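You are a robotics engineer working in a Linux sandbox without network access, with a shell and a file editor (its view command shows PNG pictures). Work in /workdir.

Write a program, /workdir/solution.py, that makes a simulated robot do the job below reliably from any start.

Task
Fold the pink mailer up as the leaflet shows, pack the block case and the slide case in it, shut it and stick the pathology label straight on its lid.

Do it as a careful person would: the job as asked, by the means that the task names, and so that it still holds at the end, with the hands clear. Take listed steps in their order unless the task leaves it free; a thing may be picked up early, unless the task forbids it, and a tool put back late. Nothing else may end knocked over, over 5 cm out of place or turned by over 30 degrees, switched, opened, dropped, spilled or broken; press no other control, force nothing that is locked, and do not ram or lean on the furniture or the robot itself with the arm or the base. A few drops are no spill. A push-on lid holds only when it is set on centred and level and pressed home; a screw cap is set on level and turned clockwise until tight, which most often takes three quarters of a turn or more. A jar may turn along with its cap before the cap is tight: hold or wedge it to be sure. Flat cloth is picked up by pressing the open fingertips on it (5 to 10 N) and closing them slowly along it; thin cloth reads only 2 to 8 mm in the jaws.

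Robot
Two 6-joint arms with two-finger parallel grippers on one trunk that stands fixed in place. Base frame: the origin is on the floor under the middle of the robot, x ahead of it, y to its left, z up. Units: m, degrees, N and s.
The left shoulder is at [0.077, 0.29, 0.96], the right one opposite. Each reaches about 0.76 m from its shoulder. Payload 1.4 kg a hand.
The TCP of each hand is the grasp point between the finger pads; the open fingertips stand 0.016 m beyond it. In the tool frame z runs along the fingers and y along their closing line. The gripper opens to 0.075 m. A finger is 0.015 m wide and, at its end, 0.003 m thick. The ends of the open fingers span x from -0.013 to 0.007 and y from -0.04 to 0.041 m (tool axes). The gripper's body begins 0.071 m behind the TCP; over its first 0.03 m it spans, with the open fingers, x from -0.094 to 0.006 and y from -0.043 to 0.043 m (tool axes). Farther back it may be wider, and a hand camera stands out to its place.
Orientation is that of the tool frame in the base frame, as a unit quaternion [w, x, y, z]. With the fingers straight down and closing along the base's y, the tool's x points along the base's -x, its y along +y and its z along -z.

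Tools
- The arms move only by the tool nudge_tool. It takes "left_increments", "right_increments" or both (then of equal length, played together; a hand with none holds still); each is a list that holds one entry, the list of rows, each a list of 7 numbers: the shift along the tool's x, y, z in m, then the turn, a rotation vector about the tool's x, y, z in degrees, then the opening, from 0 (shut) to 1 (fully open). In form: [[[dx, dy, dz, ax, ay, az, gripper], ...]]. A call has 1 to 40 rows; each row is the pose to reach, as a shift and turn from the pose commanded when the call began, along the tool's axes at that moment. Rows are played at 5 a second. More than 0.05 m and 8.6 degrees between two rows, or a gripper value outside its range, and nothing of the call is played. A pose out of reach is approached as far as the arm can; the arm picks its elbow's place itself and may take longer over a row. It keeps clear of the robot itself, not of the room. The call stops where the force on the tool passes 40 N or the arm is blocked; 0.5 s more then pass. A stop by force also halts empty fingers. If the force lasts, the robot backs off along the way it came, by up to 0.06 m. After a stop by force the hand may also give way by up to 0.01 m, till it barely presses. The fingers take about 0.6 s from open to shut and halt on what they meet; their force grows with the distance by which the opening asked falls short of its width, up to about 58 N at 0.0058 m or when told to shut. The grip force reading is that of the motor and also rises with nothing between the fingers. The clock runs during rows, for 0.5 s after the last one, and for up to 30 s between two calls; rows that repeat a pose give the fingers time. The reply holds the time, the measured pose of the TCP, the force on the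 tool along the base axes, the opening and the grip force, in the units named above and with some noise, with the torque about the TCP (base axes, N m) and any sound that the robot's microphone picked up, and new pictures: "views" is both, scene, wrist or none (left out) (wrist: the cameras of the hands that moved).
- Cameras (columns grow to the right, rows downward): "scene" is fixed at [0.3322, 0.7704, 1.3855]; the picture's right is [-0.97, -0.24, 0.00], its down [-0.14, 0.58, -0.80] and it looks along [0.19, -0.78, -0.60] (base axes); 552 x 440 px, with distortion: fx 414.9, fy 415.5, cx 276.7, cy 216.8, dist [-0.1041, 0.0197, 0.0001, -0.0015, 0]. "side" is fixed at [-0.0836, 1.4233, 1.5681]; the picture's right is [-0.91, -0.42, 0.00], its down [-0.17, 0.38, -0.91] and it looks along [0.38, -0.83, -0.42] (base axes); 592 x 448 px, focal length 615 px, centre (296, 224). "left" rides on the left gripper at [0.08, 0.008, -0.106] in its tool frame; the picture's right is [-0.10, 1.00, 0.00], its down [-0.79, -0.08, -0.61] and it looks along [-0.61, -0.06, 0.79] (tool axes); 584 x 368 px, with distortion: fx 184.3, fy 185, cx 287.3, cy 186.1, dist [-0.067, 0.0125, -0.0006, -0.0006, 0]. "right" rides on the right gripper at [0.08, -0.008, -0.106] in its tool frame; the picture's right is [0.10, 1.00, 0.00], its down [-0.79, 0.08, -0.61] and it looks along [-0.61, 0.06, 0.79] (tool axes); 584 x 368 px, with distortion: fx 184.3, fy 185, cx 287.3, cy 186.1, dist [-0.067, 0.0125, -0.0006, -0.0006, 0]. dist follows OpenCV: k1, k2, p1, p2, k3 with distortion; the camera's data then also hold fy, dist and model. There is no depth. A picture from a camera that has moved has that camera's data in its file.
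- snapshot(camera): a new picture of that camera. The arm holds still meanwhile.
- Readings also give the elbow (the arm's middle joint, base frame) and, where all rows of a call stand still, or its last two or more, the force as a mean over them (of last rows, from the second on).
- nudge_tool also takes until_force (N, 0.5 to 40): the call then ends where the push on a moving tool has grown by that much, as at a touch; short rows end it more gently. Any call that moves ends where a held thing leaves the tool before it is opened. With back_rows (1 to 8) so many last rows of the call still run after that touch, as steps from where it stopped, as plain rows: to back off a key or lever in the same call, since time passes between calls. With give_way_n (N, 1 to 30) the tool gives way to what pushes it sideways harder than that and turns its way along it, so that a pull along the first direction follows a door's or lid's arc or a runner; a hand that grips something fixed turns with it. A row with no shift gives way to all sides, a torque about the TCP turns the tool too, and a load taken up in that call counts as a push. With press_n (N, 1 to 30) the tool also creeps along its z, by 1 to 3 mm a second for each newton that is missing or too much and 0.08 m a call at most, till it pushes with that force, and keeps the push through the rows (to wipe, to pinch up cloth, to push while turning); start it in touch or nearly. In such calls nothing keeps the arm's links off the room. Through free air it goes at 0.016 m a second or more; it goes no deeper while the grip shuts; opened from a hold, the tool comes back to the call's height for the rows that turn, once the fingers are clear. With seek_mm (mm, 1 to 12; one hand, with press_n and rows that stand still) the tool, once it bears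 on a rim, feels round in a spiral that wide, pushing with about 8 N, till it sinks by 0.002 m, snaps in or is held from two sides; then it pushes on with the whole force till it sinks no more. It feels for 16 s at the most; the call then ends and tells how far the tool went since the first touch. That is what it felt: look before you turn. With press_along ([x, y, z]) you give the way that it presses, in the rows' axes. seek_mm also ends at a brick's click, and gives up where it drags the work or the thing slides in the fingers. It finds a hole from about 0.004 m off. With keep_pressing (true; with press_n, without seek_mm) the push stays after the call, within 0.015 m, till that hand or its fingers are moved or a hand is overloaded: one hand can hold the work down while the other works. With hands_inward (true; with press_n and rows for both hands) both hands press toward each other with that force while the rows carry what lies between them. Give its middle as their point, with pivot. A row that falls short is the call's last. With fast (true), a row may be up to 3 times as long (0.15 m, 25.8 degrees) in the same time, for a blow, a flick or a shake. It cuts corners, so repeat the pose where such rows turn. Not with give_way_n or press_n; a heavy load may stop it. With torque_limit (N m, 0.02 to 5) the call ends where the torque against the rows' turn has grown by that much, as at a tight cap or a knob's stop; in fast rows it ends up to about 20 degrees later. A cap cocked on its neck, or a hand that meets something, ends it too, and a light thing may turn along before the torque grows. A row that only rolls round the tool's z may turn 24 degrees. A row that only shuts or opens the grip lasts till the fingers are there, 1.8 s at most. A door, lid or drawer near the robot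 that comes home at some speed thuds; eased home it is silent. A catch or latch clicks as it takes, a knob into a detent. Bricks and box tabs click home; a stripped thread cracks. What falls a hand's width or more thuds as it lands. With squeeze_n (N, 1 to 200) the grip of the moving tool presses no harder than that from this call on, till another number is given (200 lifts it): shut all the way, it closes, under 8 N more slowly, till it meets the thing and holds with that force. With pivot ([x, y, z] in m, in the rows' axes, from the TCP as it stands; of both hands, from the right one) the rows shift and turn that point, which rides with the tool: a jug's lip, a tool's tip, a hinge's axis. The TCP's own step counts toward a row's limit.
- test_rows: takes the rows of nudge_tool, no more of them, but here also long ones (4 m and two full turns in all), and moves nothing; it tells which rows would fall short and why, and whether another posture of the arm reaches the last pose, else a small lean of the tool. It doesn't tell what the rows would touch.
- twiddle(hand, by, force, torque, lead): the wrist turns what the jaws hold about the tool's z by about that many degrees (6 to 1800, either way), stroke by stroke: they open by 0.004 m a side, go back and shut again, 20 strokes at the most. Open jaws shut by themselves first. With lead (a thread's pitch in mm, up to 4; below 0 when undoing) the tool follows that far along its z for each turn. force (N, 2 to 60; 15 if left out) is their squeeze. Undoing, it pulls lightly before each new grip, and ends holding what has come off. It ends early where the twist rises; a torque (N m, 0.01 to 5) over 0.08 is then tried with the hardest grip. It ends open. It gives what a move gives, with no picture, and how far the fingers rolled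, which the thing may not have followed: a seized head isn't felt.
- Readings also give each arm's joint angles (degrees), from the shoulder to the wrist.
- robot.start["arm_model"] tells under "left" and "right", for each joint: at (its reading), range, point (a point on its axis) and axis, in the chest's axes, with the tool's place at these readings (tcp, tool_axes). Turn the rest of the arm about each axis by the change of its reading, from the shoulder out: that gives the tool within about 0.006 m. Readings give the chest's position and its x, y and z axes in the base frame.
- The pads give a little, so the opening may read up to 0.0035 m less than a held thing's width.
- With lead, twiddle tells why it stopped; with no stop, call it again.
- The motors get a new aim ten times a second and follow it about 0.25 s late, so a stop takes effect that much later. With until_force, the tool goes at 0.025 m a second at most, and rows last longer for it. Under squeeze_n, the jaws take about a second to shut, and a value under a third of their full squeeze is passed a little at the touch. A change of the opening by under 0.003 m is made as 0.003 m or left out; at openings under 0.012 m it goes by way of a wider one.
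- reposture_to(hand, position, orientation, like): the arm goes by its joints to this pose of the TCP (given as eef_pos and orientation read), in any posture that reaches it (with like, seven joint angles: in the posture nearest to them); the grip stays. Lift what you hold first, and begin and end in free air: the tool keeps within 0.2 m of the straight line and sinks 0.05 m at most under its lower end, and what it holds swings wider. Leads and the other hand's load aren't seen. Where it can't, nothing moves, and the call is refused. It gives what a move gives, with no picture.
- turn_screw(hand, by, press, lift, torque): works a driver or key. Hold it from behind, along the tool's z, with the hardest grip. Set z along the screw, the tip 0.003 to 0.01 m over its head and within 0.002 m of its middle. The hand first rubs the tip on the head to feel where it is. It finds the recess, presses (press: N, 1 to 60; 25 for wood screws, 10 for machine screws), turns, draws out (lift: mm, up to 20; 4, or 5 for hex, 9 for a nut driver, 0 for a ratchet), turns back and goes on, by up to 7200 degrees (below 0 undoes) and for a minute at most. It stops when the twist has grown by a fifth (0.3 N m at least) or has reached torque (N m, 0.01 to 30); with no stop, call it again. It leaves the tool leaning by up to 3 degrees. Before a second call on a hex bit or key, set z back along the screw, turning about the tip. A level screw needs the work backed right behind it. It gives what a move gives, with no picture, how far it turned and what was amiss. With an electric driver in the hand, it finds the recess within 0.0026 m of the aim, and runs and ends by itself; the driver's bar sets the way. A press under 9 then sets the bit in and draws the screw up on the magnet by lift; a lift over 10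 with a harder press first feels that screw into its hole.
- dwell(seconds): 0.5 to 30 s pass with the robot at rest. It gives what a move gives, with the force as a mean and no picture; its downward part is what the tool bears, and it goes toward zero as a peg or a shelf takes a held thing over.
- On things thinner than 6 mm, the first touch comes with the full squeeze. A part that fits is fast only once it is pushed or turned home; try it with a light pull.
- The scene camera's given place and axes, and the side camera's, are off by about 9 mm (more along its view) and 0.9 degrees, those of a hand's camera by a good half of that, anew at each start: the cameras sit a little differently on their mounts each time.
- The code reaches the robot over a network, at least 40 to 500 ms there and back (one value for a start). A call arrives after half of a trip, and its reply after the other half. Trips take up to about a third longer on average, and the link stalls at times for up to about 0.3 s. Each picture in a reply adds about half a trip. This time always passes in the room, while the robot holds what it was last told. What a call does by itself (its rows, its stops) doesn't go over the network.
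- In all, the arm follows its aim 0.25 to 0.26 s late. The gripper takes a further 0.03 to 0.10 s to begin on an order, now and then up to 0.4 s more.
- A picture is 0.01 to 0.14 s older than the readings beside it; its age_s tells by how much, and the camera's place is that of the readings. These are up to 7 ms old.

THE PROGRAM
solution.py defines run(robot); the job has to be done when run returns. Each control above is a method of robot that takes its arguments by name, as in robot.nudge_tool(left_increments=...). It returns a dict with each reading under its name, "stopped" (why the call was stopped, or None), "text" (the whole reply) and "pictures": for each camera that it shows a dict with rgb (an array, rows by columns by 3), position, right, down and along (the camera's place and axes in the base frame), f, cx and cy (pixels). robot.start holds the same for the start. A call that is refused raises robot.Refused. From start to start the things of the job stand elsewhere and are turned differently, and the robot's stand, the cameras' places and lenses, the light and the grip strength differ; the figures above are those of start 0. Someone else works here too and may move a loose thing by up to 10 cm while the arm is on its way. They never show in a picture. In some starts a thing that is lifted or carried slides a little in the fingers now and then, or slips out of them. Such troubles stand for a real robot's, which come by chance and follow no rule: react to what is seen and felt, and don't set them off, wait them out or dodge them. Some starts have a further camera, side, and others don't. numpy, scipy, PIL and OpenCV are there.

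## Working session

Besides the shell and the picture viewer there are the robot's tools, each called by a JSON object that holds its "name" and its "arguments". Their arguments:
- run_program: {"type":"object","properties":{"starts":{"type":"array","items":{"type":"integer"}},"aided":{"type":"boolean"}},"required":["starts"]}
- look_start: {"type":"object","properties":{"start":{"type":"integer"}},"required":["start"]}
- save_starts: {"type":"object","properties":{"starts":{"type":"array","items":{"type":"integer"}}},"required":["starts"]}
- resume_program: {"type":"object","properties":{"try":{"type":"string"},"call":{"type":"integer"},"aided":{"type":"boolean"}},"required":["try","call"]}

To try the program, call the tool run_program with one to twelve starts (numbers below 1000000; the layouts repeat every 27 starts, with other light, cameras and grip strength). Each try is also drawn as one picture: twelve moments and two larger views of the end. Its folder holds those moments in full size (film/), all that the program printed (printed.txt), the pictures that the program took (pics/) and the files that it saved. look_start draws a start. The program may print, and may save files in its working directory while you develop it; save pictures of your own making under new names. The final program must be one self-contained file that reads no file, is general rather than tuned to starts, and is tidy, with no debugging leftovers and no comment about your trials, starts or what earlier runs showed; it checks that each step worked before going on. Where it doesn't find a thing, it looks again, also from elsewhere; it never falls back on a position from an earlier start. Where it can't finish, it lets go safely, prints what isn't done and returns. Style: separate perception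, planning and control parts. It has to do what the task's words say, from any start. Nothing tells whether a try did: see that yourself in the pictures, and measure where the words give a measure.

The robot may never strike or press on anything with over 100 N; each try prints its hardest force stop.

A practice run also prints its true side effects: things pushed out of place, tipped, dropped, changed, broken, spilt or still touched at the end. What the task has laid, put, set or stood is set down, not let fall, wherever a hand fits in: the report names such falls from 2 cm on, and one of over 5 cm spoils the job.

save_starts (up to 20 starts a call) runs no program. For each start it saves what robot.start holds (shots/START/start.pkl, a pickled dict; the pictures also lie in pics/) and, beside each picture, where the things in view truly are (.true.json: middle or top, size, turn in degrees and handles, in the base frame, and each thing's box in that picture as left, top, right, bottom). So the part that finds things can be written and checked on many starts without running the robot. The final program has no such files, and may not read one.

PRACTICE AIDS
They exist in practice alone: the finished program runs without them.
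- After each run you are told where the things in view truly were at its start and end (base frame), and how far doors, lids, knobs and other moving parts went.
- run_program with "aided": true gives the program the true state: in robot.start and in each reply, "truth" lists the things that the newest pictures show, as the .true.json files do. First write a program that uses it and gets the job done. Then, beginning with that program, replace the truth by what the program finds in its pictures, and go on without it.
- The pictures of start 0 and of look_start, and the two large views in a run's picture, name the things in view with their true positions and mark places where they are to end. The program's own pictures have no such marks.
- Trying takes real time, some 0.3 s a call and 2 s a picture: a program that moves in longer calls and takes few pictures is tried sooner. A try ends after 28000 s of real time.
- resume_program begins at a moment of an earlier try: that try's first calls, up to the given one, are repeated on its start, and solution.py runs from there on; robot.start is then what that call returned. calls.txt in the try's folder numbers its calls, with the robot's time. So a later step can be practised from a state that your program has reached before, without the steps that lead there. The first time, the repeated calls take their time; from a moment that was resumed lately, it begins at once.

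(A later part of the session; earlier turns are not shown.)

{"name": "run_program", "arguments": {"starts": [13,14,15,16,18,19,21,22,9,3,26,24], "aided": true}}

```text
start 13: the program ran to its end; ended at 1027 s after 588 calls; force stops 0; side effects: none; picture: runs/077_start13/film.png
truly, at the start (base frame, m): pink mailer middle [0.445, 0.091, 0.741], turned -153.0 degrees; block case middle [0.542, -0.276, 0.758], turned -93.0 degrees; pink mailer inside top [0.447, 0.088, 0.743], turned -153.0 degrees; slide case middle [0.47, -0.272, 0.757], turned -93.0 degrees; pathology label middle [0.643, -0.282, 0.823], turned -93.0 degrees; pink mailer right inner wall middle [0.281, 0.007, 0.741], turned to -0.0 degrees (shut 90.0, open 0.0); pink mailer right wall top middle [0.311, 0.023, 0.741], turned to -0.0 degrees (shut 90.0, open 0.0); pink mailer right outer wall middle [0.342, 0.039, 0.741], turned to -0.0 degrees (shut 90.0, open 0.0); pink mailer right front ear middle [0.316, 0.117, 0.741], turned to -0.0 degrees (shut 90.0, open 0.0); pink mailer right back ear middle [0.391, -0.028, 0.741], turned to 0.0 degrees (shut 90.0, open 0.0); pink mailer front wall middle [0.407, 0.165, 0.741], turned to 0.0 degrees (shut 90.0, open 0.0); pink mailer back wall middle [0.483, 0.017, 0.741], turned to -0.0 degrees (shut 90.0, open 0.0); pink mailer right lid wing middle [0.435, -0.098, 0.741], turned to 0.0 degrees (shut 90.0, open 0.0); pink mailer lid middle [0.52, -0.055, 0.741], turned to -0.0 degrees (shut 90.0, open 0.0); pink mailer left front ear middle [0.499, 0.211, 0.741], turned to -0.0 degrees (shut 90.0, open 0.0); pink mailer left outer wall middle [0.547, 0.144, 0.741], turned to -0.0 degrees (shut 90.0, open 0.0)
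truly, at the end (base frame, m): pink mailer middle [0.43, 0.06, 0.741], turned -93.0 degrees; block case middle [0.427, 0.03, 0.753], turned 176.0 degrees; pink mailer inside top [0.434, 0.059, 0.743], turned -93.0 degrees; slide case middle [0.434, 0.089, 0.752], turned 176.0 degrees; pathology label middle [0.431, 0.039, 0.804], turned -94.0 degrees; pink mailer left wall top middle [0.435, 0.14, 0.805], turned to 81.3 degrees (shut 90.0, open 0.0); pink mailer left front ear middle [0.406, 0.141, 0.772], turned to 89.5 degrees (shut 90.0, open 0.0); pink mailer left outer wall middle [0.435, 0.143, 0.773], turned to 89.6 degrees (shut 90.0, open 0.0); pink mailer left inner wall middle [0.435, 0.136, 0.775], turned to 98.0 degrees (shut 90.0, open 0.0); pink mailer left lid wing middle [0.436, 0.127, 0.78], turned to 100.2 degrees (shut 90.0, open 0.0); pink mailer left back ear middle [0.463, 0.138, 0.771], turned to 89.5 degrees (shut 90.0, open 0.0); pink mailer front wall middle [0.379, 0.063, 0.773], turned to 89.2 degrees (shut 90.0, open 0.0); pink mailer tuck flap middle [0.382, 0.063, 0.772], turned to 88.1 degrees (shut 90.0, open 0.0); pink mailer lid middle [0.431, 0.06, 0.802], turned to 91.5 degrees (shut 90.0, open 0.0); dispatch board middle [0.592, -0.279, 0.744], turned -93.0 degrees; pink mailer back wall middle [0.481, 0.057, 0.773], turned to 91.2 degrees (shut 90.0, open 0.0)
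truly, parts that move: pink mailer right inner wall turns from 90 (shut) to 0 (open) degrees: -0 at the start, -0 to 110.4 on the way, 94.6 at the end; pink mailer right wall top turns from 90 (shut) to 0 (open) degrees: -0 at the start, -0.2 to 98.5 on the way, 84.8 at the end; pink mailer right outer wall turns from 90 (shut) to 0 (open) degrees: -0 at the start, -0 to 90.7 on the way, 89.6 at the end; pink mailer right front ear turns from 90 (shut) to 0 (open) degrees: -0 at the start, -25.5 to 162.8 on the way, 89.4 at the end; pink mailer right back ear turns from 90 (shut) to 0 (open) degrees: 0 at the start, 0 to 171.2 on the way, 89.5 at the end; pink mailer front wall turns from 90 (shut) to 0 (open) degrees: 0 at the start, 0 to 145.7 on the way, 89.2 at the end; pink mailer back wall turns from 90 (shut) to 0 (open) degrees: -0 at the start, -0 to 91.2 on the way, 91.2 at the end; pink mailer right lid wing turns from 90 (shut) to 0 (open) degrees: 0 at the start, 0 to 165.3 on the way, 96.5 at the end

start 14: the program ran to its end; ended at 1169 s after 593 calls; force stops 0; side effects: none; picture: runs/077_start14/film.png
truly, at the start (base frame, m): pink mailer middle [0.414, 0.156, 0.741], turned -43.0 degrees; block case middle [0.542, -0.242, 0.758], turned -85.0 degrees; pink mailer inside top [0.416, 0.159, 0.743], turned -43.0 degrees; slide case middle [0.47, -0.248, 0.757], turned -85.0 degrees; pathology label middle [0.642, -0.232, 0.823], turned -85.0 degrees; pink mailer front wall middle [0.358, 0.095, 0.741], turned to 0.0 degrees (shut 90.0, open 0.0); pink mailer left front ear middle [0.283, 0.166, 0.741], turned to -0.0 degrees (shut 90.0, open 0.0); pink mailer right front ear middle [0.434, 0.027, 0.741], turned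 to -0.0 degrees (shut 90.0, open 0.0); pink mailer left outer wall middle [0.329, 0.234, 0.741], turned to -0.0 degrees (shut 90.0, open 0.0); pink mailer left wall top middle [0.304, 0.258, 0.741], turned to -0.0 degrees (shut 90.0, open 0.0); pink mailer left inner wall middle [0.279, 0.281, 0.741], turned to -0.0 degrees (shut 90.0, open 0.0); pink mailer right outer wall middle [0.498, 0.078, 0.741], turned to -0.0 degrees (shut 90.0, open 0.0); pink mailer left back ear middle [0.394, 0.286, 0.741], turned to 0.0 degrees (shut 90.0, open 0.0); pink mailer back wall middle [0.47, 0.217, 0.741], turned to -0.0 degrees (shut 90.0, open 0.0); pink mailer right wall top middle [0.524, 0.054, 0.741], turned to -0.0 degrees (shut 90.0, open 0.0); pink mailer right inner wall middle [0.549, 0.031, 0.741], turned to -0.0 degrees (shut 90.0, open 0.0)
truly, at the end (base frame, m): pink mailer middle [0.419, 0.018, 0.741], turned -88.0 degrees; block case middle [0.42, -0.013, 0.753], turned 3.0 degrees; pink mailer inside top [0.423, 0.018, 0.743], turned -88.0 degrees; slide case middle [0.414, 0.043, 0.752], turned -178.0 degrees; pathology label middle [0.422, -0.001, 0.804], turned -92.0 degrees; pink mailer left wall top middle [0.417, 0.098, 0.805], turned to 82.2 degrees (shut 90.0, open 0.0); pink mailer left front ear middle [0.387, 0.097, 0.772], turned to 89.5 degrees (shut 90.0, open 0.0); pink mailer left outer wall middle [0.417, 0.102, 0.773], turned to 89.6 degrees (shut 90.0, open 0.0); pink mailer left inner wall middle [0.417, 0.094, 0.775], turned to 97.1 degrees (shut 90.0, open 0.0); pink mailer left lid wing middle [0.419, 0.087, 0.779], turned to 97.9 degrees (shut 90.0, open 0.0); pink mailer left back ear middle [0.445, 0.099, 0.771], turned to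 89.5 degrees (shut 90.0, open 0.0); pink mailer right wall top middle [0.422, -0.062, 0.805], turned to 85.6 degrees (shut 90.0, open 0.0); pink mailer right front ear middle [0.392, -0.063, 0.772], turned to 89.4 degrees (shut 90.0, open 0.0); pink mailer right outer wall middle [0.422, -0.065, 0.773], turned to 89.6 degrees (shut 90.0, open 0.0); pink mailer right inner wall middle [0.421, -0.058, 0.774], turned to 93.8 degrees (shut 90.0, open 0.0); pink mailer right lid wing middle [0.423, -0.051, 0.779], turned to 97.4 degrees (shut 90.0, open 0.0)
truly, parts that move: pink mailer front wall turns from 90 (shut) to 0 (open) degrees: 0 at the start, 0 to 146.3 on the way, 89.2 at the end; pink mailer left front ear turns from 90 (shut) to 0 (open) degrees: -0 at the start, -27.9 to 157.4 on the way, 89.5 at the end; pink mailer right front ear turns from 90 (shut) to 0 (open) degrees: -0 at the start, -27.5 to 162.6 on the way, 89.4 at the end; pink mailer left outer wall turns from 90 (shut) to 0 (open) degrees: -0 at the start, -0 to 90.4 on the way, 89.6 at the end; pink mailer left wall top turns from 90 (shut) to 0 (open) degrees: -0 at the start, -0.1 to 98.2 on the way, 82.2 at the end; pink mailer left inner wall turns from 90 (shut) to 0 (open) degrees: -0 at the start, -0 to 99.5 on the way, 97.1 at the end; pink mailer right outer wall turns from 90 (shut) to 0 (open) degrees: -0 at the start, -0 to 90.7 on the way, 89.6 at the end; pink mailer left back ear turns from 90 (shut) to 0 (open) degrees: 0 at the start, 0 to 172 on the way, 89.5 at the end

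start 15: the program ran to its end; ended at 1093 s after 603 calls; force stops 0; side effects: none; picture: runs/077_start15/film.png
truly, at the start (base frame, m): pink mailer middle [0.445, 0.106, 0.741], turned -87.0 degrees; block case middle [0.567, -0.24, 0.758], turned -94.0 degrees; pink mailer inside top [0.449, 0.107, 0.743], turned -87.0 degrees; slide case middle [0.495, -0.234, 0.757], turned -94.0 degrees; pathology label middle [0.667, -0.248, 0.823], turned -94.0 degrees; pink mailer front wall middle [0.363, 0.102, 0.741], turned to 0.0 degrees (shut 90.0, open 0.0); pink mailer left front ear middle [0.358, 0.204, 0.741], turned to -0.0 degrees (shut 90.0, open 0.0); pink mailer right front ear middle [0.37, 0.0, 0.741], turned to -0.0 degrees (shut 90.0, open 0.0); pink mailer left outer wall middle [0.439, 0.221, 0.741], turned to -0.0 degrees (shut 90.0, open 0.0); pink mailer right outer wall middle [0.452, -0.009, 0.741], turned to -0.0 degrees (shut 90.0, open 0.0); pink mailer left wall top middle [0.437, 0.256, 0.741], turned to -0.0 degrees (shut 90.0, open 0.0); pink mailer right wall top middle [0.454, -0.043, 0.741], turned to -0.0 degrees (shut 90.0, open 0.0); pink mailer back wall middle [0.528, 0.111, 0.741], turned to -0.0 degrees (shut 90.0, open 0.0); pink mailer left inner wall middle [0.435, 0.29, 0.741], turned to -0.0 degrees (shut 90.0, open 0.0); pink mailer left back ear middle [0.521, 0.213, 0.741], turned to 0.0 degrees (shut 90.0, open 0.0); pink mailer right inner wall middle [0.455, -0.077, 0.741], turned to -0.0 degrees (shut 90.0, open 0.0)
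truly, at the end (base frame, m): pink mailer middle [0.426, 0.037, 0.741], turned -88.0 degrees; block case middle [0.433, 0.012, 0.753], turned 5.0 degrees; pink mailer inside top [0.43, 0.037, 0.743], turned -88.0 degrees; slide case middle [0.424, 0.068, 0.752], turned -176.0 degrees; pathology label middle [0.429, 0.016, 0.804], turned -89.0 degrees; pink mailer left wall top middle [0.424, 0.117, 0.805], turned to 81.1 degrees (shut 90.0, open 0.0); pink mailer left front ear middle [0.394, 0.116, 0.772], turned to 89.5 degrees (shut 90.0, open 0.0); pink mailer left outer wall middle [0.423, 0.12, 0.773], turned to 89.6 degrees (shut 90.0, open 0.0); pink mailer left inner wall middle [0.424, 0.113, 0.775], turned to 98.1 degrees (shut 90.0, open 0.0); pink mailer left lid wing middle [0.425, 0.106, 0.779], turned to 97.7 degrees (shut 90.0, open 0.0); pink mailer left back ear middle [0.452, 0.118, 0.771], turned to 89.5 degrees (shut 90.0, open 0.0); pink mailer right wall top middle [0.429, -0.043, 0.805], turned to 84.3 degrees (shut 90.0, open 0.0); pink mailer right front ear middle [0.399, -0.044, 0.772], turned to 89.4 degrees (shut 90.0, open 0.0); pink mailer right outer wall middle [0.429, -0.047, 0.773], turned to 89.6 degrees (shut 90.0, open 0.0); pink mailer right inner wall middle [0.428, -0.04, 0.775], turned to 95.0 degrees (shut 90.0, open 0.0); pink mailer lid middle [0.426, 0.037, 0.802], turned to 91.5 degrees (shut 90.0, open 0.0)
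truly, parts that move: pink mailer front wall turns from 90 (shut) to 0 (open) degrees: 0 at the start, 0 to 145.4 on the way, 89.2 at the end; pink mailer left front ear turns from 90 (shut) to 0 (open) degrees: -0 at the start, -25.1 to 157.9 on the way, 89.5 at the end; pink mailer right front ear turns from 90 (shut) to 0 (open) degrees: -0 at the start, -24.9 to 162.7 on the way, 89.4 at the end; pink mailer left outer wall turns from 90 (shut) to 0 (open) degrees: -0 at the start, -0 to 90.4 on the way, 89.6 at the end; pink mailer right outer wall turns from 90 (shut) to 0 (open) degrees: -0 at the start, -0 to 90.6 on the way, 89.6 at the end; pink mailer left wall top turns from 90 (shut) to 0 (open) degrees: -0 at the start, -0 to 98.5 on the way, 81.1 at the end; pink mailer right wall top turns from 90 (shut) to 0 (open) degrees: -0 at the start, -0.2 to 98.8 on the way, 84.3 at the end; pink mailer back wall turns from 90 (shut) to 0 (open) degrees: -0 at the start, -0 to 91.2 on the way, 91.2 at the end

start 16: the program ran to its end; ended at 527 s after 289 calls; force stops 0; side effects: none; picture: runs/077_start16/film.png
truly, at the start (base frame, m): pink mailer middle [0.475, 0.225, 0.741], turned -80.0 degrees; block case middle [0.612, -0.126, 0.758], turned -99.0 degrees; pink mailer inside top [0.479, 0.225, 0.743], turned -80.0 degrees; slide case middle [0.541, -0.115, 0.757], turned -99.0 degrees; pathology label middle [0.712, -0.142, 0.823], turned -99.0 degrees; pink mailer front wall middle [0.394, 0.21, 0.741], turned to 0.0 degrees (shut 90.0, open 0.0); pink mailer left front ear middle [0.377, 0.312, 0.741], turned to -0.0 degrees (shut 90.0, open 0.0); pink mailer right front ear middle [0.412, 0.11, 0.741], turned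 to -0.0 degrees (shut 90.0, open 0.0); pink mailer left outer wall middle [0.455, 0.338, 0.741], turned to -0.0 degrees (shut 90.0, open 0.0); pink mailer left wall top middle [0.45, 0.372, 0.741], turned to -0.0 degrees (shut 90.0, open 0.0); pink mailer right outer wall middle [0.495, 0.111, 0.741], turned to -0.0 degrees (shut 90.0, open 0.0); pink mailer left inner wall middle [0.444, 0.406, 0.741], turned to -0.0 degrees (shut 90.0, open 0.0); pink mailer back wall middle [0.557, 0.239, 0.741], turned to -0.0 degrees (shut 90.0, open 0.0); pink mailer right wall top middle [0.501, 0.077, 0.741], turned to -0.0 degrees (shut 90.0, open 0.0); pink mailer left back ear middle [0.538, 0.34, 0.741], turned to 0.0 degrees (shut 90.0, open 0.0); pink mailer right back ear middle [0.573, 0.138, 0.741], turned to 0.0 degrees (shut 90.0, open 0.0)
truly, at the end (base frame, m): pink mailer middle [0.441, 0.11, 0.741], turned -94.0 degrees; block case middle [0.612, -0.126, 0.758], turned -99.0 degrees; pink mailer inside top [0.445, 0.109, 0.743], turned -94.0 degrees; slide case middle [0.541, -0.115, 0.757], turned -99.0 degrees; pathology label middle [0.712, -0.142, 0.823], turned -99.0 degrees; pink mailer left inner wall middle [0.453, 0.293, 0.744], turned to 1.1 degrees (shut 90.0, open 0.0); pink mailer left front ear middle [0.413, 0.19, 0.774], turned to 93.1 degrees (shut 90.0, open 0.0); pink mailer left wall top middle [0.451, 0.259, 0.742], turned to 1.1 degrees (shut 90.0, open 0.0); pink mailer left outer wall middle [0.448, 0.224, 0.742], turned to 0.7 degrees (shut 90.0, open 0.0); pink mailer front wall middle [0.386, 0.113, 0.772], turned to 82.3 degrees (shut 90.0, open 0.0); pink mailer left back ear middle [0.527, 0.181, 0.764], turned to 98.3 degrees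 (shut 90.0, open 0.0); pink mailer right inner wall middle [0.429, -0.074, 0.742], turned to 0.1 degrees (shut 90.0, open 0.0); pink mailer right front ear middle [0.403, 0.034, 0.774], turned to 95.6 degrees (shut 90.0, open 0.0); pink mailer back wall middle [0.524, 0.104, 0.741], turned to -0.0 degrees (shut 90.0, open 0.0); pink mailer right wall top middle [0.432, -0.04, 0.742], turned to 0.1 degrees (shut 90.0, open 0.0); pink mailer left lid wing middle [0.611, 0.194, 0.742], turned to 0.2 degrees (shut 90.0, open 0.0)
truly, parts that move: pink mailer front wall turns from 90 (shut) to 0 (open) degrees: 0 at the start, 0 to 146.1 on the way, 82.3 at the end; pink mailer left front ear turns from 90 (shut) to 0 (open) degrees: -0 at the start, -27.9 to 158.2 on the way, 93.1 at the end; pink mailer right front ear turns from 90 (shut) to 0 (open) degrees: -0 at the start, -26.9 to 162.5 on the way, 95.6 at the end; pink mailer left outer wall turns from 90 (shut) to 0 (open) degrees: -0 at the start, -0 to 0.7 on the way, 0.7 at the end; pink mailer left wall top turns from 90 (shut) to 0 (open) degrees: -0 at the start, -0 to 1.2 on the way, 1.1 at the end; pink mailer right outer wall turns from 90 (shut) to 0 (open) degrees: -0 at the start, -0 to 0.4 on the way, 0.4 at the end; pink mailer left inner wall turns from 90 (shut) to 0 (open) degrees: -0 at the start, -0 to 1.2 on the way, 1.1 at the end; pink mailer back wall turns from 90 (shut) to 0 (open) degrees: -0 at the start, -0 to 1 on the way, -0 at the end
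Stopped: bending the right back ear up did not work. Not done: bending the right back ear up, folding the right back ear, making the back and right walls, making the left wall, packing the block case, packing the slide case, folding the tuck flap, folding the right wing, folding the left wing, shutting the lid, peeling the label off, laying the label on the lid, pressing the label down.

start 18: the program ran to its end; ended at 974 s after 590 calls; force stops 0; side effects: none; picture: runs/077_start18/film.png
truly, at the start (base frame, m): pink mailer middle [0.447, 0.179, 0.741], turned -105.0 degrees; block case middle [0.562, -0.149, 0.758], turned -87.0 degrees; pink mailer inside top [0.451, 0.178, 0.743], turned -105.0 degrees; slide case middle [0.49, -0.153, 0.757], turned -87.0 degrees; pathology label middle [0.662, -0.143, 0.823], turned -87.0 degrees; pink mailer right front ear middle [0.342, 0.101, 0.741], turned to -0.0 degrees (shut 90.0, open 0.0); pink mailer front wall middle [0.368, 0.2, 0.741], turned to 0.0 degrees (shut 90.0, open 0.0); pink mailer right outer wall middle [0.418, 0.068, 0.741], turned to -0.0 degrees (shut 90.0, open 0.0); pink mailer right wall top middle [0.409, 0.034, 0.741], turned to -0.0 degrees (shut 90.0, open 0.0); pink mailer right inner wall middle [0.4, 0.001, 0.741], turned to -0.0 degrees (shut 90.0, open 0.0); pink mailer left front ear middle [0.395, 0.299, 0.741], turned to -0.0 degrees (shut 90.0, open 0.0); pink mailer right back ear middle [0.5, 0.059, 0.741], turned to 0.0 degrees (shut 90.0, open 0.0); pink mailer left outer wall middle [0.477, 0.29, 0.741], turned to -0.0 degrees (shut 90.0, open 0.0); pink mailer back wall middle [0.528, 0.158, 0.741], turned to -0.0 degrees (shut 90.0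, open 0.0); pink mailer left wall top middle [0.486, 0.324, 0.741], turned to -0.0 degrees (shut 90.0, open 0.0); pink mailer left back ear middle [0.553, 0.257, 0.741], turned to 0.0 degrees (shut 90.0, open 0.0)
truly, at the end (base frame, m): pink mailer middle [0.428, 0.036, 0.741], turned -91.0 degrees; block case middle [0.429, 0.009, 0.753], turned -179.0 degrees; pink mailer inside top [0.432, 0.036, 0.743], turned -91.0 degrees; slide case middle [0.425, 0.064, 0.752], turned 179.0 degrees; pathology label middle [0.427, 0.021, 0.804], turned -91.0 degrees; pink mailer left wall top middle [0.43, 0.116, 0.805], turned to 84.0 degrees (shut 90.0, open 0.0); pink mailer left front ear middle [0.4, 0.117, 0.772], turned to 89.4 degrees (shut 90.0, open 0.0); pink mailer left outer wall middle [0.43, 0.12, 0.773], turned to 89.6 degrees (shut 90.0, open 0.0); pink mailer left inner wall middle [0.429, 0.113, 0.775], turned to 95.3 degrees (shut 90.0, open 0.0); pink mailer left lid wing middle [0.431, 0.104, 0.779], turned to 99.2 degrees (shut 90.0, open 0.0); pink mailer left back ear middle [0.458, 0.116, 0.771], turned to 89.5 degrees (shut 90.0, open 0.0); pink mailer right wall top middle [0.426, -0.044, 0.805], turned to 81.9 degrees (shut 90.0, open 0.0); pink mailer front wall middle [0.376, 0.037, 0.773], turned to 89.2 degrees (shut 90.0, open 0.0); pink mailer tuck flap middle [0.379, 0.037, 0.772], turned to 88.1 degrees (shut 90.0, open 0.0); pink mailer lid middle [0.428, 0.036, 0.802], turned to 91.5 degrees (shut 90.0, open 0.0); pink mailer right front ear middle [0.397, -0.043, 0.772], turned to 89.5 degrees (shut 90.0, open 0.0)
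truly, parts that move: pink mailer right front ear turns from 90 (shut) to 0 (open) degrees: -0 at the start, -27.9 to 162.7 on the way, 89.5 at the end; pink mailer front wall turns from 90 (shut) to 0 (open) degrees: 0 at the start, 0 to 146.7 on the way, 89.2 at the end; pink mailer right outer wall turns from 90 (shut) to 0 (open) degrees: -0 at the start, -0 to 90.6 on the way, 89.6 at the end; pink mailer right wall top turns from 90 (shut) to 0 (open) degrees: -0 at the start, -0 to 90.6 on the way, 81.9 at the end; pink mailer right inner wall turns from 90 (shut) to 0 (open) degrees: -0 at the start, -0 to 111.1 on the way, 97.4 at the end; pink mailer left front ear turns from 90 (shut) to 0 (open) degrees: -0 at the start, -27.9 to 156.1 on the way, 89.4 at the end; pink mailer right back ear turns from 90 (shut) to 0 (open) degrees: 0 at the start, 0 to 162.4 on the way, 89.5 at the end; pink mailer left outer wall turns from 90 (shut) to 0 (open) degrees: -0 at the start, -0 to 90.4 on the way, 89.6 at the end

start 19: the program ran to its end; ended at 1016 s after 612 calls; force stops 0; side effects: none; picture: runs/077_start19/film.png
truly, at the start (base frame, m): pink mailer middle [0.388, 0.221, 0.741], turned -87.0 degrees; block case middle [0.466, -0.186, 0.758], turned -86.0 degrees; pink mailer inside top [0.392, 0.221, 0.743], turned -87.0 degrees; slide case middle [0.394, -0.191, 0.757], turned -86.0 degrees; pathology label middle [0.566, -0.179, 0.823], turned -86.0 degrees; pink mailer right front ear middle [0.312, 0.114, 0.741], turned to -0.0 degrees (shut 90.0, open 0.0); pink mailer right outer wall middle [0.394, 0.106, 0.741], turned to -0.0 degrees (shut 90.0, open 0.0); pink mailer front wall middle [0.305, 0.217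, 0.741], turned to 0.0 degrees (shut 90.0, open 0.0); pink mailer right wall top middle [0.396, 0.071, 0.741], turned to -0.0 degrees (shut 90.0, open 0.0); pink mailer right inner wall middle [0.397, 0.037, 0.741], turned to -0.0 degrees (shut 90.0, open 0.0); pink mailer right back ear middle [0.475, 0.122, 0.741], turned to 0.0 degrees (shut 90.0, open 0.0); pink mailer back wall middle [0.471, 0.225, 0.741], turned to -0.0 degrees (shut 90.0, open 0.0); pink mailer left front ear middle [0.301, 0.319, 0.741], turned to -0.0 degrees (shut 90.0, open 0.0); pink mailer left outer wall middle [0.382, 0.336, 0.741], turned to -0.0 degrees (shut 90.0, open 0.0); pink mailer right lid wing middle [0.557, 0.134, 0.741], turned to 0.0 degrees (shut 90.0, open 0.0); pink mailer left back ear middle [0.464, 0.327, 0.741], turned to 0.0 degrees (shut 90.0, open 0.0)
truly, at the end (base frame, m): pink mailer middle [0.451, 0.005, 0.741], turned -94.0 degrees; block case middle [0.44, -0.023, 0.753], turned 176.0 degrees; pink mailer inside top [0.455, 0.004, 0.743], turned -94.0 degrees; slide case middle [0.448, 0.035, 0.752], turned 176.0 degrees; pathology label middle [0.566, -0.179, 0.823], turned -86.0 degrees; pink mailer left wall top middle [0.456, 0.085, 0.805], turned to 81.3 degrees (shut 90.0, open 0.0); pink mailer left front ear middle [0.428, 0.087, 0.771], turned to 89.5 degrees (shut 90.0, open 0.0); pink mailer left lid wing middle [0.452, 0.074, 0.814], turned to 96.1 degrees (shut 90.0, open 0.0); pink mailer left outer wall middle [0.456, 0.088, 0.773], turned to 89.6 degrees (shut 90.0, open 0.0); pink mailer left inner wall middle [0.456, 0.081, 0.775], turned to 98.0 degrees (shut 90.0, open 0.0); dispatch board middle [0.516, -0.182, 0.744], turned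 -86.0 degrees; pink mailer left back ear middle [0.485, 0.083, 0.771], turned to 89.5 degrees (shut 90.0, open 0.0); pink mailer tuck flap middle [0.392, 0.009, 0.858], turned to 42.3 degrees (shut 90.0, open 0.0); pink mailer right wall top middle [0.445, -0.075, 0.805], turned to 79.2 degrees (shut 90.0, open 0.0); pink mailer right lid wing middle [0.443, -0.065, 0.814], turned to 94.3 degrees (shut 90.0, open 0.0); pink mailer right front ear middle [0.417, -0.073, 0.771], turned to 89.5 degrees (shut 90.0, open 0.0)
truly, parts that move: pink mailer right front ear turns from 90 (shut) to 0 (open) degrees: -0 at the start, -23.2 to 161.5 on the way, 89.5 at the end; pink mailer right outer wall turns from 90 (shut) to 0 (open) degrees: -0 at the start, -0 to 90.7 on the way, 89.7 at the end; pink mailer front wall turns from 90 (shut) to 0 (open) degrees: 0 at the start, 0 to 144.8 on the way, 90.9 at the end; pink mailer right wall top turns from 90 (shut) to 0 (open) degrees: -0 at the start, -0.1 to 88.5 on the way, 79.2 at the end; pink mailer right inner wall turns from 90 (shut) to 0 (open) degrees: -0 at the start, -1.6 to 110.8 on the way, 100 at the end; pink mailer right back ear turns from 90 (shut) to 0 (open) degrees: 0 at the start, 0 to 168.5 on the way, 89.5 at the end; pink mailer back wall turns from 90 (shut) to 0 (open) degrees: -0 at the start, -0 to 91.2 on the way, 91.2 at the end; pink mailer left front ear turns from 90 (shut) to 0 (open) degrees: -0 at the start, -25.1 to 157.9 on the way, 89.5 at the end
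Stopped: shutting the lid did not work. Not done: shutting the lid, peeling the label off, laying the label on the lid, pressing the label down.

start 21: the program ran to its end; ended at 1118 s after 705 calls; force stops 0; side effects: none; picture: runs/077_start21/film.png
truly, at the start (base frame, m): pink mailer middle [0.395, 0.099, 0.741], turned -76.0 degrees; block case middle [0.528, -0.238, 0.758], turned -86.0 degrees; pink mailer inside top [0.399, 0.1, 0.743], turned -76.0 degrees; slide case middle [0.456, -0.243, 0.757], turned -86.0 degrees; pathology label middle [0.628, -0.232, 0.823], turned -86.0 degrees; pink mailer front wall middle [0.315, 0.078, 0.741], turned to 0.0 degrees (shut 90.0, open 0.0); pink mailer right front ear middle [0.341, -0.021, 0.741], turned to -0.0 degrees (shut 90.0, open 0.0); pink mailer left front ear middle [0.29, 0.178, 0.741], turned to -0.0 degrees (shut 90.0, open 0.0); pink mailer right outer wall middle [0.423, -0.013, 0.741], turned to -0.0 degrees (shut 90.0, open 0.0); pink mailer left outer wall middle [0.366, 0.21, 0.741], turned to -0.0 degrees (shut 90.0, open 0.0); pink mailer right wall top middle [0.432, -0.047, 0.741], turned to -0.0 degrees (shut 90.0, open 0.0); pink mailer left wall top middle [0.357, 0.244, 0.741], turned to -0.0 degrees (shut 90.0, open 0.0); pink mailer right inner wall middle [0.44, -0.079, 0.741], turned to -0.0 degrees (shut 90.0, open 0.0); pink mailer back wall middle [0.475, 0.119, 0.741], turned to -0.0 degrees (shut 90.0, open 0.0); pink mailer right back ear middle [0.499, 0.02, 0.741], turned to 0.0 degrees (shut 90.0, open 0.0); pink mailer left inner wall middle [0.349, 0.277, 0.741], turned to -0.0 degrees (shut 90.0, open 0.0)
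truly, at the end (base frame, m): pink mailer middle [0.43, 0.038, 0.741], turned -88.0 degrees; block case middle [0.431, 0.009, 0.753], turned -176.0 degrees; pink mailer inside top [0.434, 0.038, 0.743], turned -88.0 degrees; slide case middle [0.428, 0.063, 0.752], turned 177.0 degrees; pathology label middle [0.433, 0.017, 0.804], turned -87.0 degrees; pink mailer left wall top middle [0.427, 0.118, 0.805], turned to 82.6 degrees (shut 90.0, open 0.0); pink mailer left front ear middle [0.398, 0.117, 0.772], turned to 89.5 degrees (shut 90.0, open 0.0); pink mailer left outer wall middle [0.427, 0.121, 0.773], turned to 89.6 degrees (shut 90.0, open 0.0); pink mailer left inner wall middle [0.427, 0.114, 0.775], turned to 96.7 degrees (shut 90.0, open 0.0); pink mailer left lid wing middle [0.429, 0.107, 0.779], turned to 97.4 degrees (shut 90.0, open 0.0); pink mailer left back ear middle [0.456, 0.118, 0.771], turned to 89.5 degrees (shut 90.0, open 0.0); dispatch board middle [0.577, -0.235, 0.744], turned -86.0 degrees; pink mailer right wall top middle [0.432, -0.043, 0.805], turned to 80.8 degrees (shut 90.0, open 0.0); pink mailer right front ear middle [0.403, -0.043, 0.772], turned to 89.5 degrees (shut 90.0, open 0.0); pink mailer front wall middle [0.378, 0.036, 0.773], turned to 89.2 degrees (shut 90.0, open 0.0); pink mailer lid middle [0.43, 0.038, 0.802], turned to 91.5 degrees (shut 90.0, open 0.0)
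truly, parts that move: pink mailer front wall turns from 90 (shut) to 0 (open) degrees: 0 at the start, 0 to 145.4 on the way, 89.2 at the end; pink mailer right front ear turns from 90 (shut) to 0 (open) degrees: -0 at the start, -24.6 to 158.9 on the way, 89.5 at the end; pink mailer left front ear turns from 90 (shut) to 0 (open) degrees: -0 at the start, -25.5 to 157.9 on the way, 89.5 at the end; pink mailer right outer wall turns from 90 (shut) to 0 (open) degrees: -0 at the start, -0.2 to 90.6 on the way, 89.6 at the end; pink mailer left outer wall turns from 90 (shut) to 0 (open) degrees: -0 at the start, -0.2 to 90.4 on the way, 89.6 at the end; pink mailer right wall top turns from 90 (shut) to 0 (open) degrees: -0 at the start, -0.2 to 82.2 on the way, 80.8 at the end; pink mailer left wall top turns from 90 (shut) to 0 (open) degrees: -0 at the start, -0 to 98.2 on the way, 82.6 at the end; pink mailer right inner wall turns from 90 (shut) to 0 (open) degrees: -0 at the start, -0 to 110.8 on the way, 98.5 at the end

start 22: the program ran to its end; ended at 1070 s after 663 calls; force stops 0; side effects: none; picture: runs/077_start22/film.png
truly, at the start (base frame, m): pink mailer middle [0.371, 0.142, 0.741], turned -62.0 degrees; block case middle [0.481, -0.243, 0.758], turned -96.0 degrees; pink mailer inside top [0.374, 0.143, 0.743], turned -62.0 degrees; slide case middle [0.409, -0.235, 0.757], turned -96.0 degrees; pathology label middle [0.581, -0.254, 0.823], turned -96.0 degrees; pink mailer front wall middle [0.298, 0.103, 0.741], turned to 0.0 degrees (shut 90.0, open 0.0); pink mailer right front ear middle [0.346, 0.013, 0.741], turned to -0.0 degrees (shut 90.0, open 0.0); pink mailer left front ear middle [0.251, 0.194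, 0.741], turned to -0.0 degrees (shut 90.0, open 0.0); pink mailer right outer wall middle [0.424, 0.04, 0.741], turned to -0.0 degrees (shut 90.0, open 0.0); pink mailer left outer wall middle [0.317, 0.243, 0.741], turned to -0.0 degrees (shut 90.0, open 0.0); pink mailer back wall middle [0.444, 0.18, 0.741], turned to -0.0 degrees (shut 90.0, open 0.0); pink mailer right wall top middle [0.441, 0.009, 0.741], turned to -0.0 degrees (shut 90.0, open 0.0); pink mailer left wall top middle [0.301, 0.274, 0.741], turned to -0.0 degrees (shut 90.0, open 0.0); pink mailer right back ear middle [0.491, 0.089, 0.741], turned to 0.0 degrees (shut 90.0, open 0.0); pink mailer left back ear middle [0.395, 0.27, 0.741], turned to 0.0 degrees (shut 90.0, open 0.0); pink mailer right inner wall middle [0.456, -0.021, 0.741], turned to -0.0 degrees (shut 90.0, open 0.0)
truly, at the end (base frame, m): pink mailer middle [0.403, 0.031, 0.741], turned -89.0 degrees; block case middle [0.405, 0.003, 0.753], turned -178.0 degrees; pink mailer inside top [0.407, 0.031, 0.743], turned -89.0 degrees; slide case middle [0.401, 0.061, 0.752], turned -179.0 degrees; pathology label middle [0.403, 0.01, 0.804], turned -93.0 degrees; pink mailer left wall top middle [0.401, 0.111, 0.805], turned to 80.6 degrees (shut 90.0, open 0.0); pink mailer left front ear middle [0.372, 0.111, 0.772], turned to 89.5 degrees (shut 90.0, open 0.0); pink mailer left outer wall middle [0.401, 0.115, 0.773], turned to 89.6 degrees (shut 90.0, open 0.0); pink mailer left inner wall middle [0.401, 0.108, 0.775], turned to 98.7 degrees (shut 90.0, open 0.0); pink mailer left lid wing middle [0.403, 0.101, 0.779], turned to 94.6 degrees (shut 90.0, open 0.0); pink mailer left back ear middle [0.43, 0.112, 0.771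], turned to 89.5 degrees (shut 90.0, open 0.0); dispatch board middle [0.531, -0.248, 0.744], turned -96.0 degrees; pink mailer right wall top middle [0.405, -0.049, 0.805], turned to 79.1 degrees (shut 90.0, open 0.0); pink mailer right front ear middle [0.376, -0.05, 0.772], turned to 89.5 degrees (shut 90.0, open 0.0); pink mailer right outer wall middle [0.405, -0.052, 0.773], turned to 89.7 degrees (shut 90.0, open 0.0); pink mailer lid middle [0.403, 0.031, 0.802], turned to 91.5 degrees (shut 90.0, open 0.0)
truly, parts that move: pink mailer front wall turns from 90 (shut) to 0 (open) degrees: 0 at the start, 0 to 145.7 on the way, 89.2 at the end; pink mailer right front ear turns from 90 (shut) to 0 (open) degrees: -0 at the start, -25.8 to 159.6 on the way, 89.5 at the end; pink mailer left front ear turns from 90 (shut) to 0 (open) degrees: -0 at the start, -26.2 to 157.5 on the way, 89.5 at the end; pink mailer right outer wall turns from 90 (shut) to 0 (open) degrees: -0 at the start, -0 to 90.6 on the way, 89.7 at the end; pink mailer left outer wall turns from 90 (shut) to 0 (open) degrees: -0 at the start, -0 to 90.4 on the way, 89.6 at the end; pink mailer back wall turns from 90 (shut) to 0 (open) degrees: -0 at the start, -0 to 91.2 on the way, 91.2 at the end; pink mailer right wall top turns from 90 (shut) to 0 (open) degrees: -0 at the start, -0 to 82.2 on the way, 79.1 at the end; pink mailer left wall top turns from 90 (shut) to 0 (open) degrees: -0 at the start, -0.1 to 98.2 on the way, 80.6 at the end

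start 9: the program ran to its end; ended at 1640 s after 793 calls; force stops 0; side effects: none; picture: runs/077_start9/film.png
truly, at the start (base frame, m): pink mailer middle [0.484, 0.245, 0.741], turned -58.0 degrees; block case middle [0.637, -0.127, 0.758], turned -98.0 degrees; pink mailer inside top [0.488, 0.247, 0.743], turned -58.0 degrees; slide case middle [0.565, -0.117, 0.757], turned -98.0 degrees; pathology label middle [0.736, -0.141, 0.823], turned -98.0 degrees; pink mailer left front ear middle [0.361, 0.289, 0.741], turned to -0.0 degrees (shut 90.0, open 0.0); pink mailer front wall middle [0.414, 0.201, 0.741], turned to 0.0 degrees (shut 90.0, open 0.0); pink mailer left outer wall middle [0.424, 0.343, 0.741], turned to -0.0 degrees (shut 90.0, open 0.0); pink mailer left wall top middle [0.405, 0.372, 0.741], turned to -0.0 degrees (shut 90.0, open 0.0); pink mailer left inner wall middle [0.387, 0.401, 0.741], turned to -0.0 degrees (shut 90.0, open 0.0); pink mailer right front ear middle [0.469, 0.115, 0.741], turned to -0.0 degrees (shut 90.0, open 0.0); pink mailer left back ear middle [0.499, 0.375, 0.741], turned to 0.0 degrees (shut 90.0, open 0.0); pink mailer back wall middle [0.555, 0.289, 0.741], turned to -0.0 degrees (shut 90.0, open 0.0); pink mailer right outer wall middle [0.545, 0.147, 0.741], turned to -0.0 degrees (shut 90.0, open 0.0); pink mailer right wall top middle [0.563, 0.118, 0.741], turned to -0.0 degrees (shut 90.0, open 0.0); pink mailer right back ear middle [0.607, 0.201, 0.741], turned to 0.0 degrees (shut 90.0, open 0.0)
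truly, at the end (base frame, m): pink mailer middle [0.451, 0.017, 0.741], turned -90.0 degrees; block case middle [0.46, -0.011, 0.753], turned -174.0 degrees; pink mailer inside top [0.455, 0.017, 0.743], turned -90.0 degrees; slide case middle [0.448, 0.043, 0.752], turned -180.0 degrees; pathology label middle [0.453, -0.002, 0.804], turned -92.0 degrees; pink mailer left wall top middle [0.452, 0.097, 0.805], turned to 81.3 degrees (shut 90.0, open 0.0); pink mailer left front ear middle [0.423, 0.097, 0.772], turned to 89.5 degrees (shut 90.0, open 0.0); pink mailer left outer wall middle [0.452, 0.101, 0.773], turned to 89.6 degrees (shut 90.0, open 0.0); pink mailer left inner wall middle [0.452, 0.093, 0.775], turned to 97.9 degrees (shut 90.0, open 0.0); pink mailer left lid wing middle [0.453, 0.086, 0.779], turned to 97.4 degrees (shut 90.0, open 0.0); pink mailer left back ear middle [0.48, 0.097, 0.771], turned to 89.5 degrees (shut 90.0, open 0.0); pink mailer right wall top middle [0.451, -0.063, 0.805], turned to 90.1 degrees (shut 90.0, open 0.0); pink mailer right front ear middle [0.422, -0.063, 0.772], turned to 89.5 degrees (shut 90.0, open 0.0); pink mailer right outer wall middle [0.451, -0.066, 0.773], turned to 89.6 degrees (shut 90.0, open 0.0); pink mailer front wall middle [0.399, 0.017, 0.773], turned to 89.2 degrees (shut 90.0, open 0.0); pink mailer tuck flap middle [0.402, 0.017, 0.772], turned to 88.1 degrees (shut 90.0, open 0.0)
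truly, parts that move: pink mailer left front ear turns from 90 (shut) to 0 (open) degrees: -0 at the start, -28.8 to 155.4 on the way, 89.5 at the end; pink mailer front wall turns from 90 (shut) to 0 (open) degrees: 0 at the start, 0 to 146.9 on the way, 89.2 at the end; pink mailer left outer wall turns from 90 (shut) to 0 (open) degrees: -0 at the start, -0 to 90.4 on the way, 89.6 at the end; pink mailer left wall top turns from 90 (shut) to 0 (open) degrees: -0 at the start, -0.1 to 99.1 on the way, 81.3 at the end; pink mailer left inner wall turns from 90 (shut) to 0 (open) degrees: -0 at the start, -0 to 110.1 on the way, 97.9 at the end; pink mailer right front ear turns from 90 (shut) to 0 (open) degrees: -0 at the start, -27.9 to 159.8 on the way, 89.5 at the end; pink mailer left back ear turns from 90 (shut) to 0 (open) degrees: 0 at the start, 0 to 171.4 on the way, 89.5 at the end; pink mailer back wall turns from 90 (shut) to 0 (open) degrees: -0 at the start, -0 to 91.2 on the way, 91.2 at the end

start 3: the program ran to its end; ended at 495 s after 289 calls; force stops 0; side effects: none; picture: runs/077_start3/film.png
truly, at the start (base frame, m): pink mailer middle [0.431, 0.208, 0.741], turned -58.0 degrees; block case middle [0.554, -0.137, 0.758], turned -96.0 degrees; pink mailer inside top [0.434, 0.211, 0.743], turned -58.0 degrees; slide case middle [0.482, -0.129, 0.757], turned -96.0 degrees; pathology label middle [0.654, -0.148, 0.823], turned -96.0 degrees; pink mailer front wall middle [0.361, 0.165, 0.741], turned to 0.0 degrees (shut 90.0, open 0.0); pink mailer left front ear middle [0.308, 0.252, 0.741], turned to -0.0 degrees (shut 90.0, open 0.0); pink mailer right front ear middle [0.417, 0.078, 0.741], turned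 to -0.0 degrees (shut 90.0, open 0.0); pink mailer left outer wall middle [0.37, 0.306, 0.741], turned to -0.0 degrees (shut 90.0, open 0.0); pink mailer right outer wall middle [0.492, 0.111, 0.741], turned to -0.0 degrees (shut 90.0, open 0.0); pink mailer left wall top middle [0.351, 0.335, 0.741], turned to -0.0 degrees (shut 90.0, open 0.0); pink mailer right wall top middle [0.511, 0.082, 0.741], turned to -0.0 degrees (shut 90.0, open 0.0); pink mailer left inner wall middle [0.333, 0.364, 0.741], turned to -0.0 degrees (shut 90.0, open 0.0); pink mailer back wall middle [0.502, 0.253, 0.741], turned to -0.0 degrees (shut 90.0, open 0.0); pink mailer right inner wall middle [0.529, 0.053, 0.741], turned to -0.0 degrees (shut 90.0, open 0.0); pink mailer left back ear middle [0.446, 0.339, 0.741], turned to 0.0 degrees (shut 90.0, open 0.0)
truly, at the end (base frame, m): pink mailer middle [0.414, 0.178, 0.741], turned -90.0 degrees; block case middle [0.554, -0.137, 0.758], turned -96.0 degrees; pink mailer inside top [0.418, 0.178, 0.743], turned -90.0 degrees; slide case middle [0.505, -0.108, 0.757], turned -96.0 degrees; pathology label middle [0.654, -0.148, 0.823], turned -96.0 degrees; pink mailer left front ear middle [0.38, 0.257, 0.774], turned to 92.4 degrees (shut 90.0, open 0.0); pink mailer left inner wall middle [0.413, 0.362, 0.742], turned to 0.5 degrees (shut 90.0, open 0.0); pink mailer left wall top middle [0.413, 0.328, 0.742], turned to 0.4 degrees (shut 90.0, open 0.0); pink mailer left outer wall middle [0.414, 0.293, 0.742], turned to 0.0 degrees (shut 90.0, open 0.0); pink mailer front wall middle [0.358, 0.178, 0.772], turned to 81.7 degrees (shut 90.0, open 0.0); pink mailer left back ear middle [0.495, 0.257, 0.764], turned to 93.3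 degrees (shut 90.0, open 0.0); pink mailer right front ear middle [0.38, 0.1, 0.774], turned to 95.3 degrees (shut 90.0, open 0.0); pink mailer back wall middle [0.497, 0.178, 0.742], turned to 0.0 degrees (shut 90.0, open 0.0); pink mailer left lid wing middle [0.578, 0.273, 0.742], turned to 0.0 degrees (shut 90.0, open 0.0); pink mailer right outer wall middle [0.414, 0.063, 0.742], turned to 0.0 degrees (shut 90.0, open 0.0); pink mailer lid middle [0.578, 0.178, 0.742], turned to -0.0 degrees (shut 90.0, open 0.0)
truly, parts that move: pink mailer front wall turns from 90 (shut) to 0 (open) degrees: 0 at the start, 0 to 145.8 on the way, 81.7 at the end; pink mailer left front ear turns from 90 (shut) to 0 (open) degrees: -0 at the start, -26.4 to 157.4 on the way, 92.4 at the end; pink mailer right front ear turns from 90 (shut) to 0 (open) degrees: -0 at the start, -25.9 to 162.2 on the way, 95.3 at the end; pink mailer left outer wall turns from 90 (shut) to 0 (open) degrees: -0 at the start, -0 to 0.5 on the way, 0 at the end; pink mailer right outer wall turns from 90 (shut) to 0 (open) degrees: -0 at the start, -0 to 2.3 on the way, 0 at the end; pink mailer left wall top turns from 90 (shut) to 0 (open) degrees: -0 at the start, -0 to 0.4 on the way, 0.4 at the end; pink mailer right wall top turns from 90 (shut) to 0 (open) degrees: -0 at the start, -0 to 4 on the way, 0.8 at the end; pink mailer left inner wall turns from 90 (shut) to 0 (open) degrees: -0 at the start, -0 to 0.5 on the way, 0.5 at the end
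Stopped: bending the right back ear up did not work. Not done: bending the right back ear up, folding the right back ear, making the back and right walls, making the left wall, packing the block case, packing the slide case, folding the tuck flap, folding the right wing, folding the left wing, shutting the lid, peeling the label off, laying the label on the lid, pressing the label down.

start 26: the program ran to its end; ended at 1058 s after 614 calls; force stops 0; side effects: post label is still touched; picture: runs/077_start26/film.png
truly, at the start (base frame, m): pink mailer middle [0.478, 0.182, 0.741], turned -104.0 degrees; block case middle [0.624, -0.191, 0.758], turned -100.0 degrees; pink mailer inside top [0.482, 0.181, 0.743], turned -104.0 degrees; slide case middle [0.553, -0.179, 0.757], turned -100.0 degrees; pathology label middle [0.723, -0.209, 0.823], turned -100.0 degrees; pink mailer front wall middle [0.398, 0.202, 0.741], turned to 0.0 degrees (shut 90.0, open 0.0); pink mailer right front ear middle [0.374, 0.102, 0.741], turned to -0.0 degrees (shut 90.0, open 0.0); pink mailer left front ear middle [0.423, 0.301, 0.741], turned to -0.0 degrees (shut 90.0, open 0.0); pink mailer right outer wall middle [0.45, 0.071, 0.741], turned to -0.0 degrees (shut 90.0, open 0.0); pink mailer right wall top middle [0.442, 0.037, 0.741], turned to -0.0 degrees (shut 90.0, open 0.0); pink mailer left outer wall middle [0.506, 0.294, 0.741], turned to -0.0 degrees (shut 90.0, open 0.0); pink mailer right inner wall middle [0.434, 0.004, 0.741], turned to -0.0 degrees (shut 90.0, open 0.0); pink mailer back wall middle [0.559, 0.162, 0.741], turned to -0.0 degrees (shut 90.0, open 0.0); pink mailer left wall top middle [0.514, 0.328, 0.741],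 turned to -0.0 degrees (shut 90.0, open 0.0); pink mailer right back ear middle [0.533, 0.063, 0.741], turned to 0.0 degrees (shut 90.0, open 0.0); pink mailer left inner wall middle [0.522, 0.361, 0.741], turned to -0.0 degrees (shut 90.0, open 0.0)
truly, at the end (base frame, m): pink mailer middle [0.44, 0.022, 0.741], turned -92.0 degrees; block case middle [0.44, -0.003, 0.753], turned 179.0 degrees; pink mailer inside top [0.444, 0.022, 0.743], turned -92.0 degrees; slide case middle [0.439, 0.05, 0.752], turned 178.0 degrees; pathology label middle [0.321, -0.343, 0.89], turned 0.0 degrees; pink mailer left wall top middle [0.443, 0.102, 0.805], turned to 81.9 degrees (shut 90.0, open 0.0); pink mailer left lid wing middle [0.497, 0.115, 0.854], turned to 1.1 degrees (shut 90.0, open 0.0); pink mailer left front ear middle [0.415, 0.103, 0.771], turned to 89.5 degrees (shut 90.0, open 0.0); pink mailer left outer wall middle [0.443, 0.106, 0.773], turned to 89.6 degrees (shut 90.0, open 0.0); pink mailer left inner wall middle [0.443, 0.098, 0.775], turned to 97.4 degrees (shut 90.0, open 0.0); pink mailer left back ear middle [0.472, 0.101, 0.772], turned to 89.5 degrees (shut 90.0, open 0.0); pink mailer right lid wing middle [0.492, -0.075, 0.854], turned to -1.6 degrees (shut 90.0, open 0.0); pink mailer right wall top middle [0.438, -0.058, 0.804], turned to 94.6 degrees (shut 90.0, open 0.0); pink mailer right front ear middle [0.41, -0.057, 0.771], turned to 89.5 degrees (shut 90.0, open 0.0); pink mailer right outer wall middle [0.438, -0.061, 0.773], turned to 89.6 degrees (shut 90.0, open 0.0); pink mailer tuck flap middle [0.476, 0.021, 0.923], turned to 48.4 degrees (shut 90.0, open 0.0)
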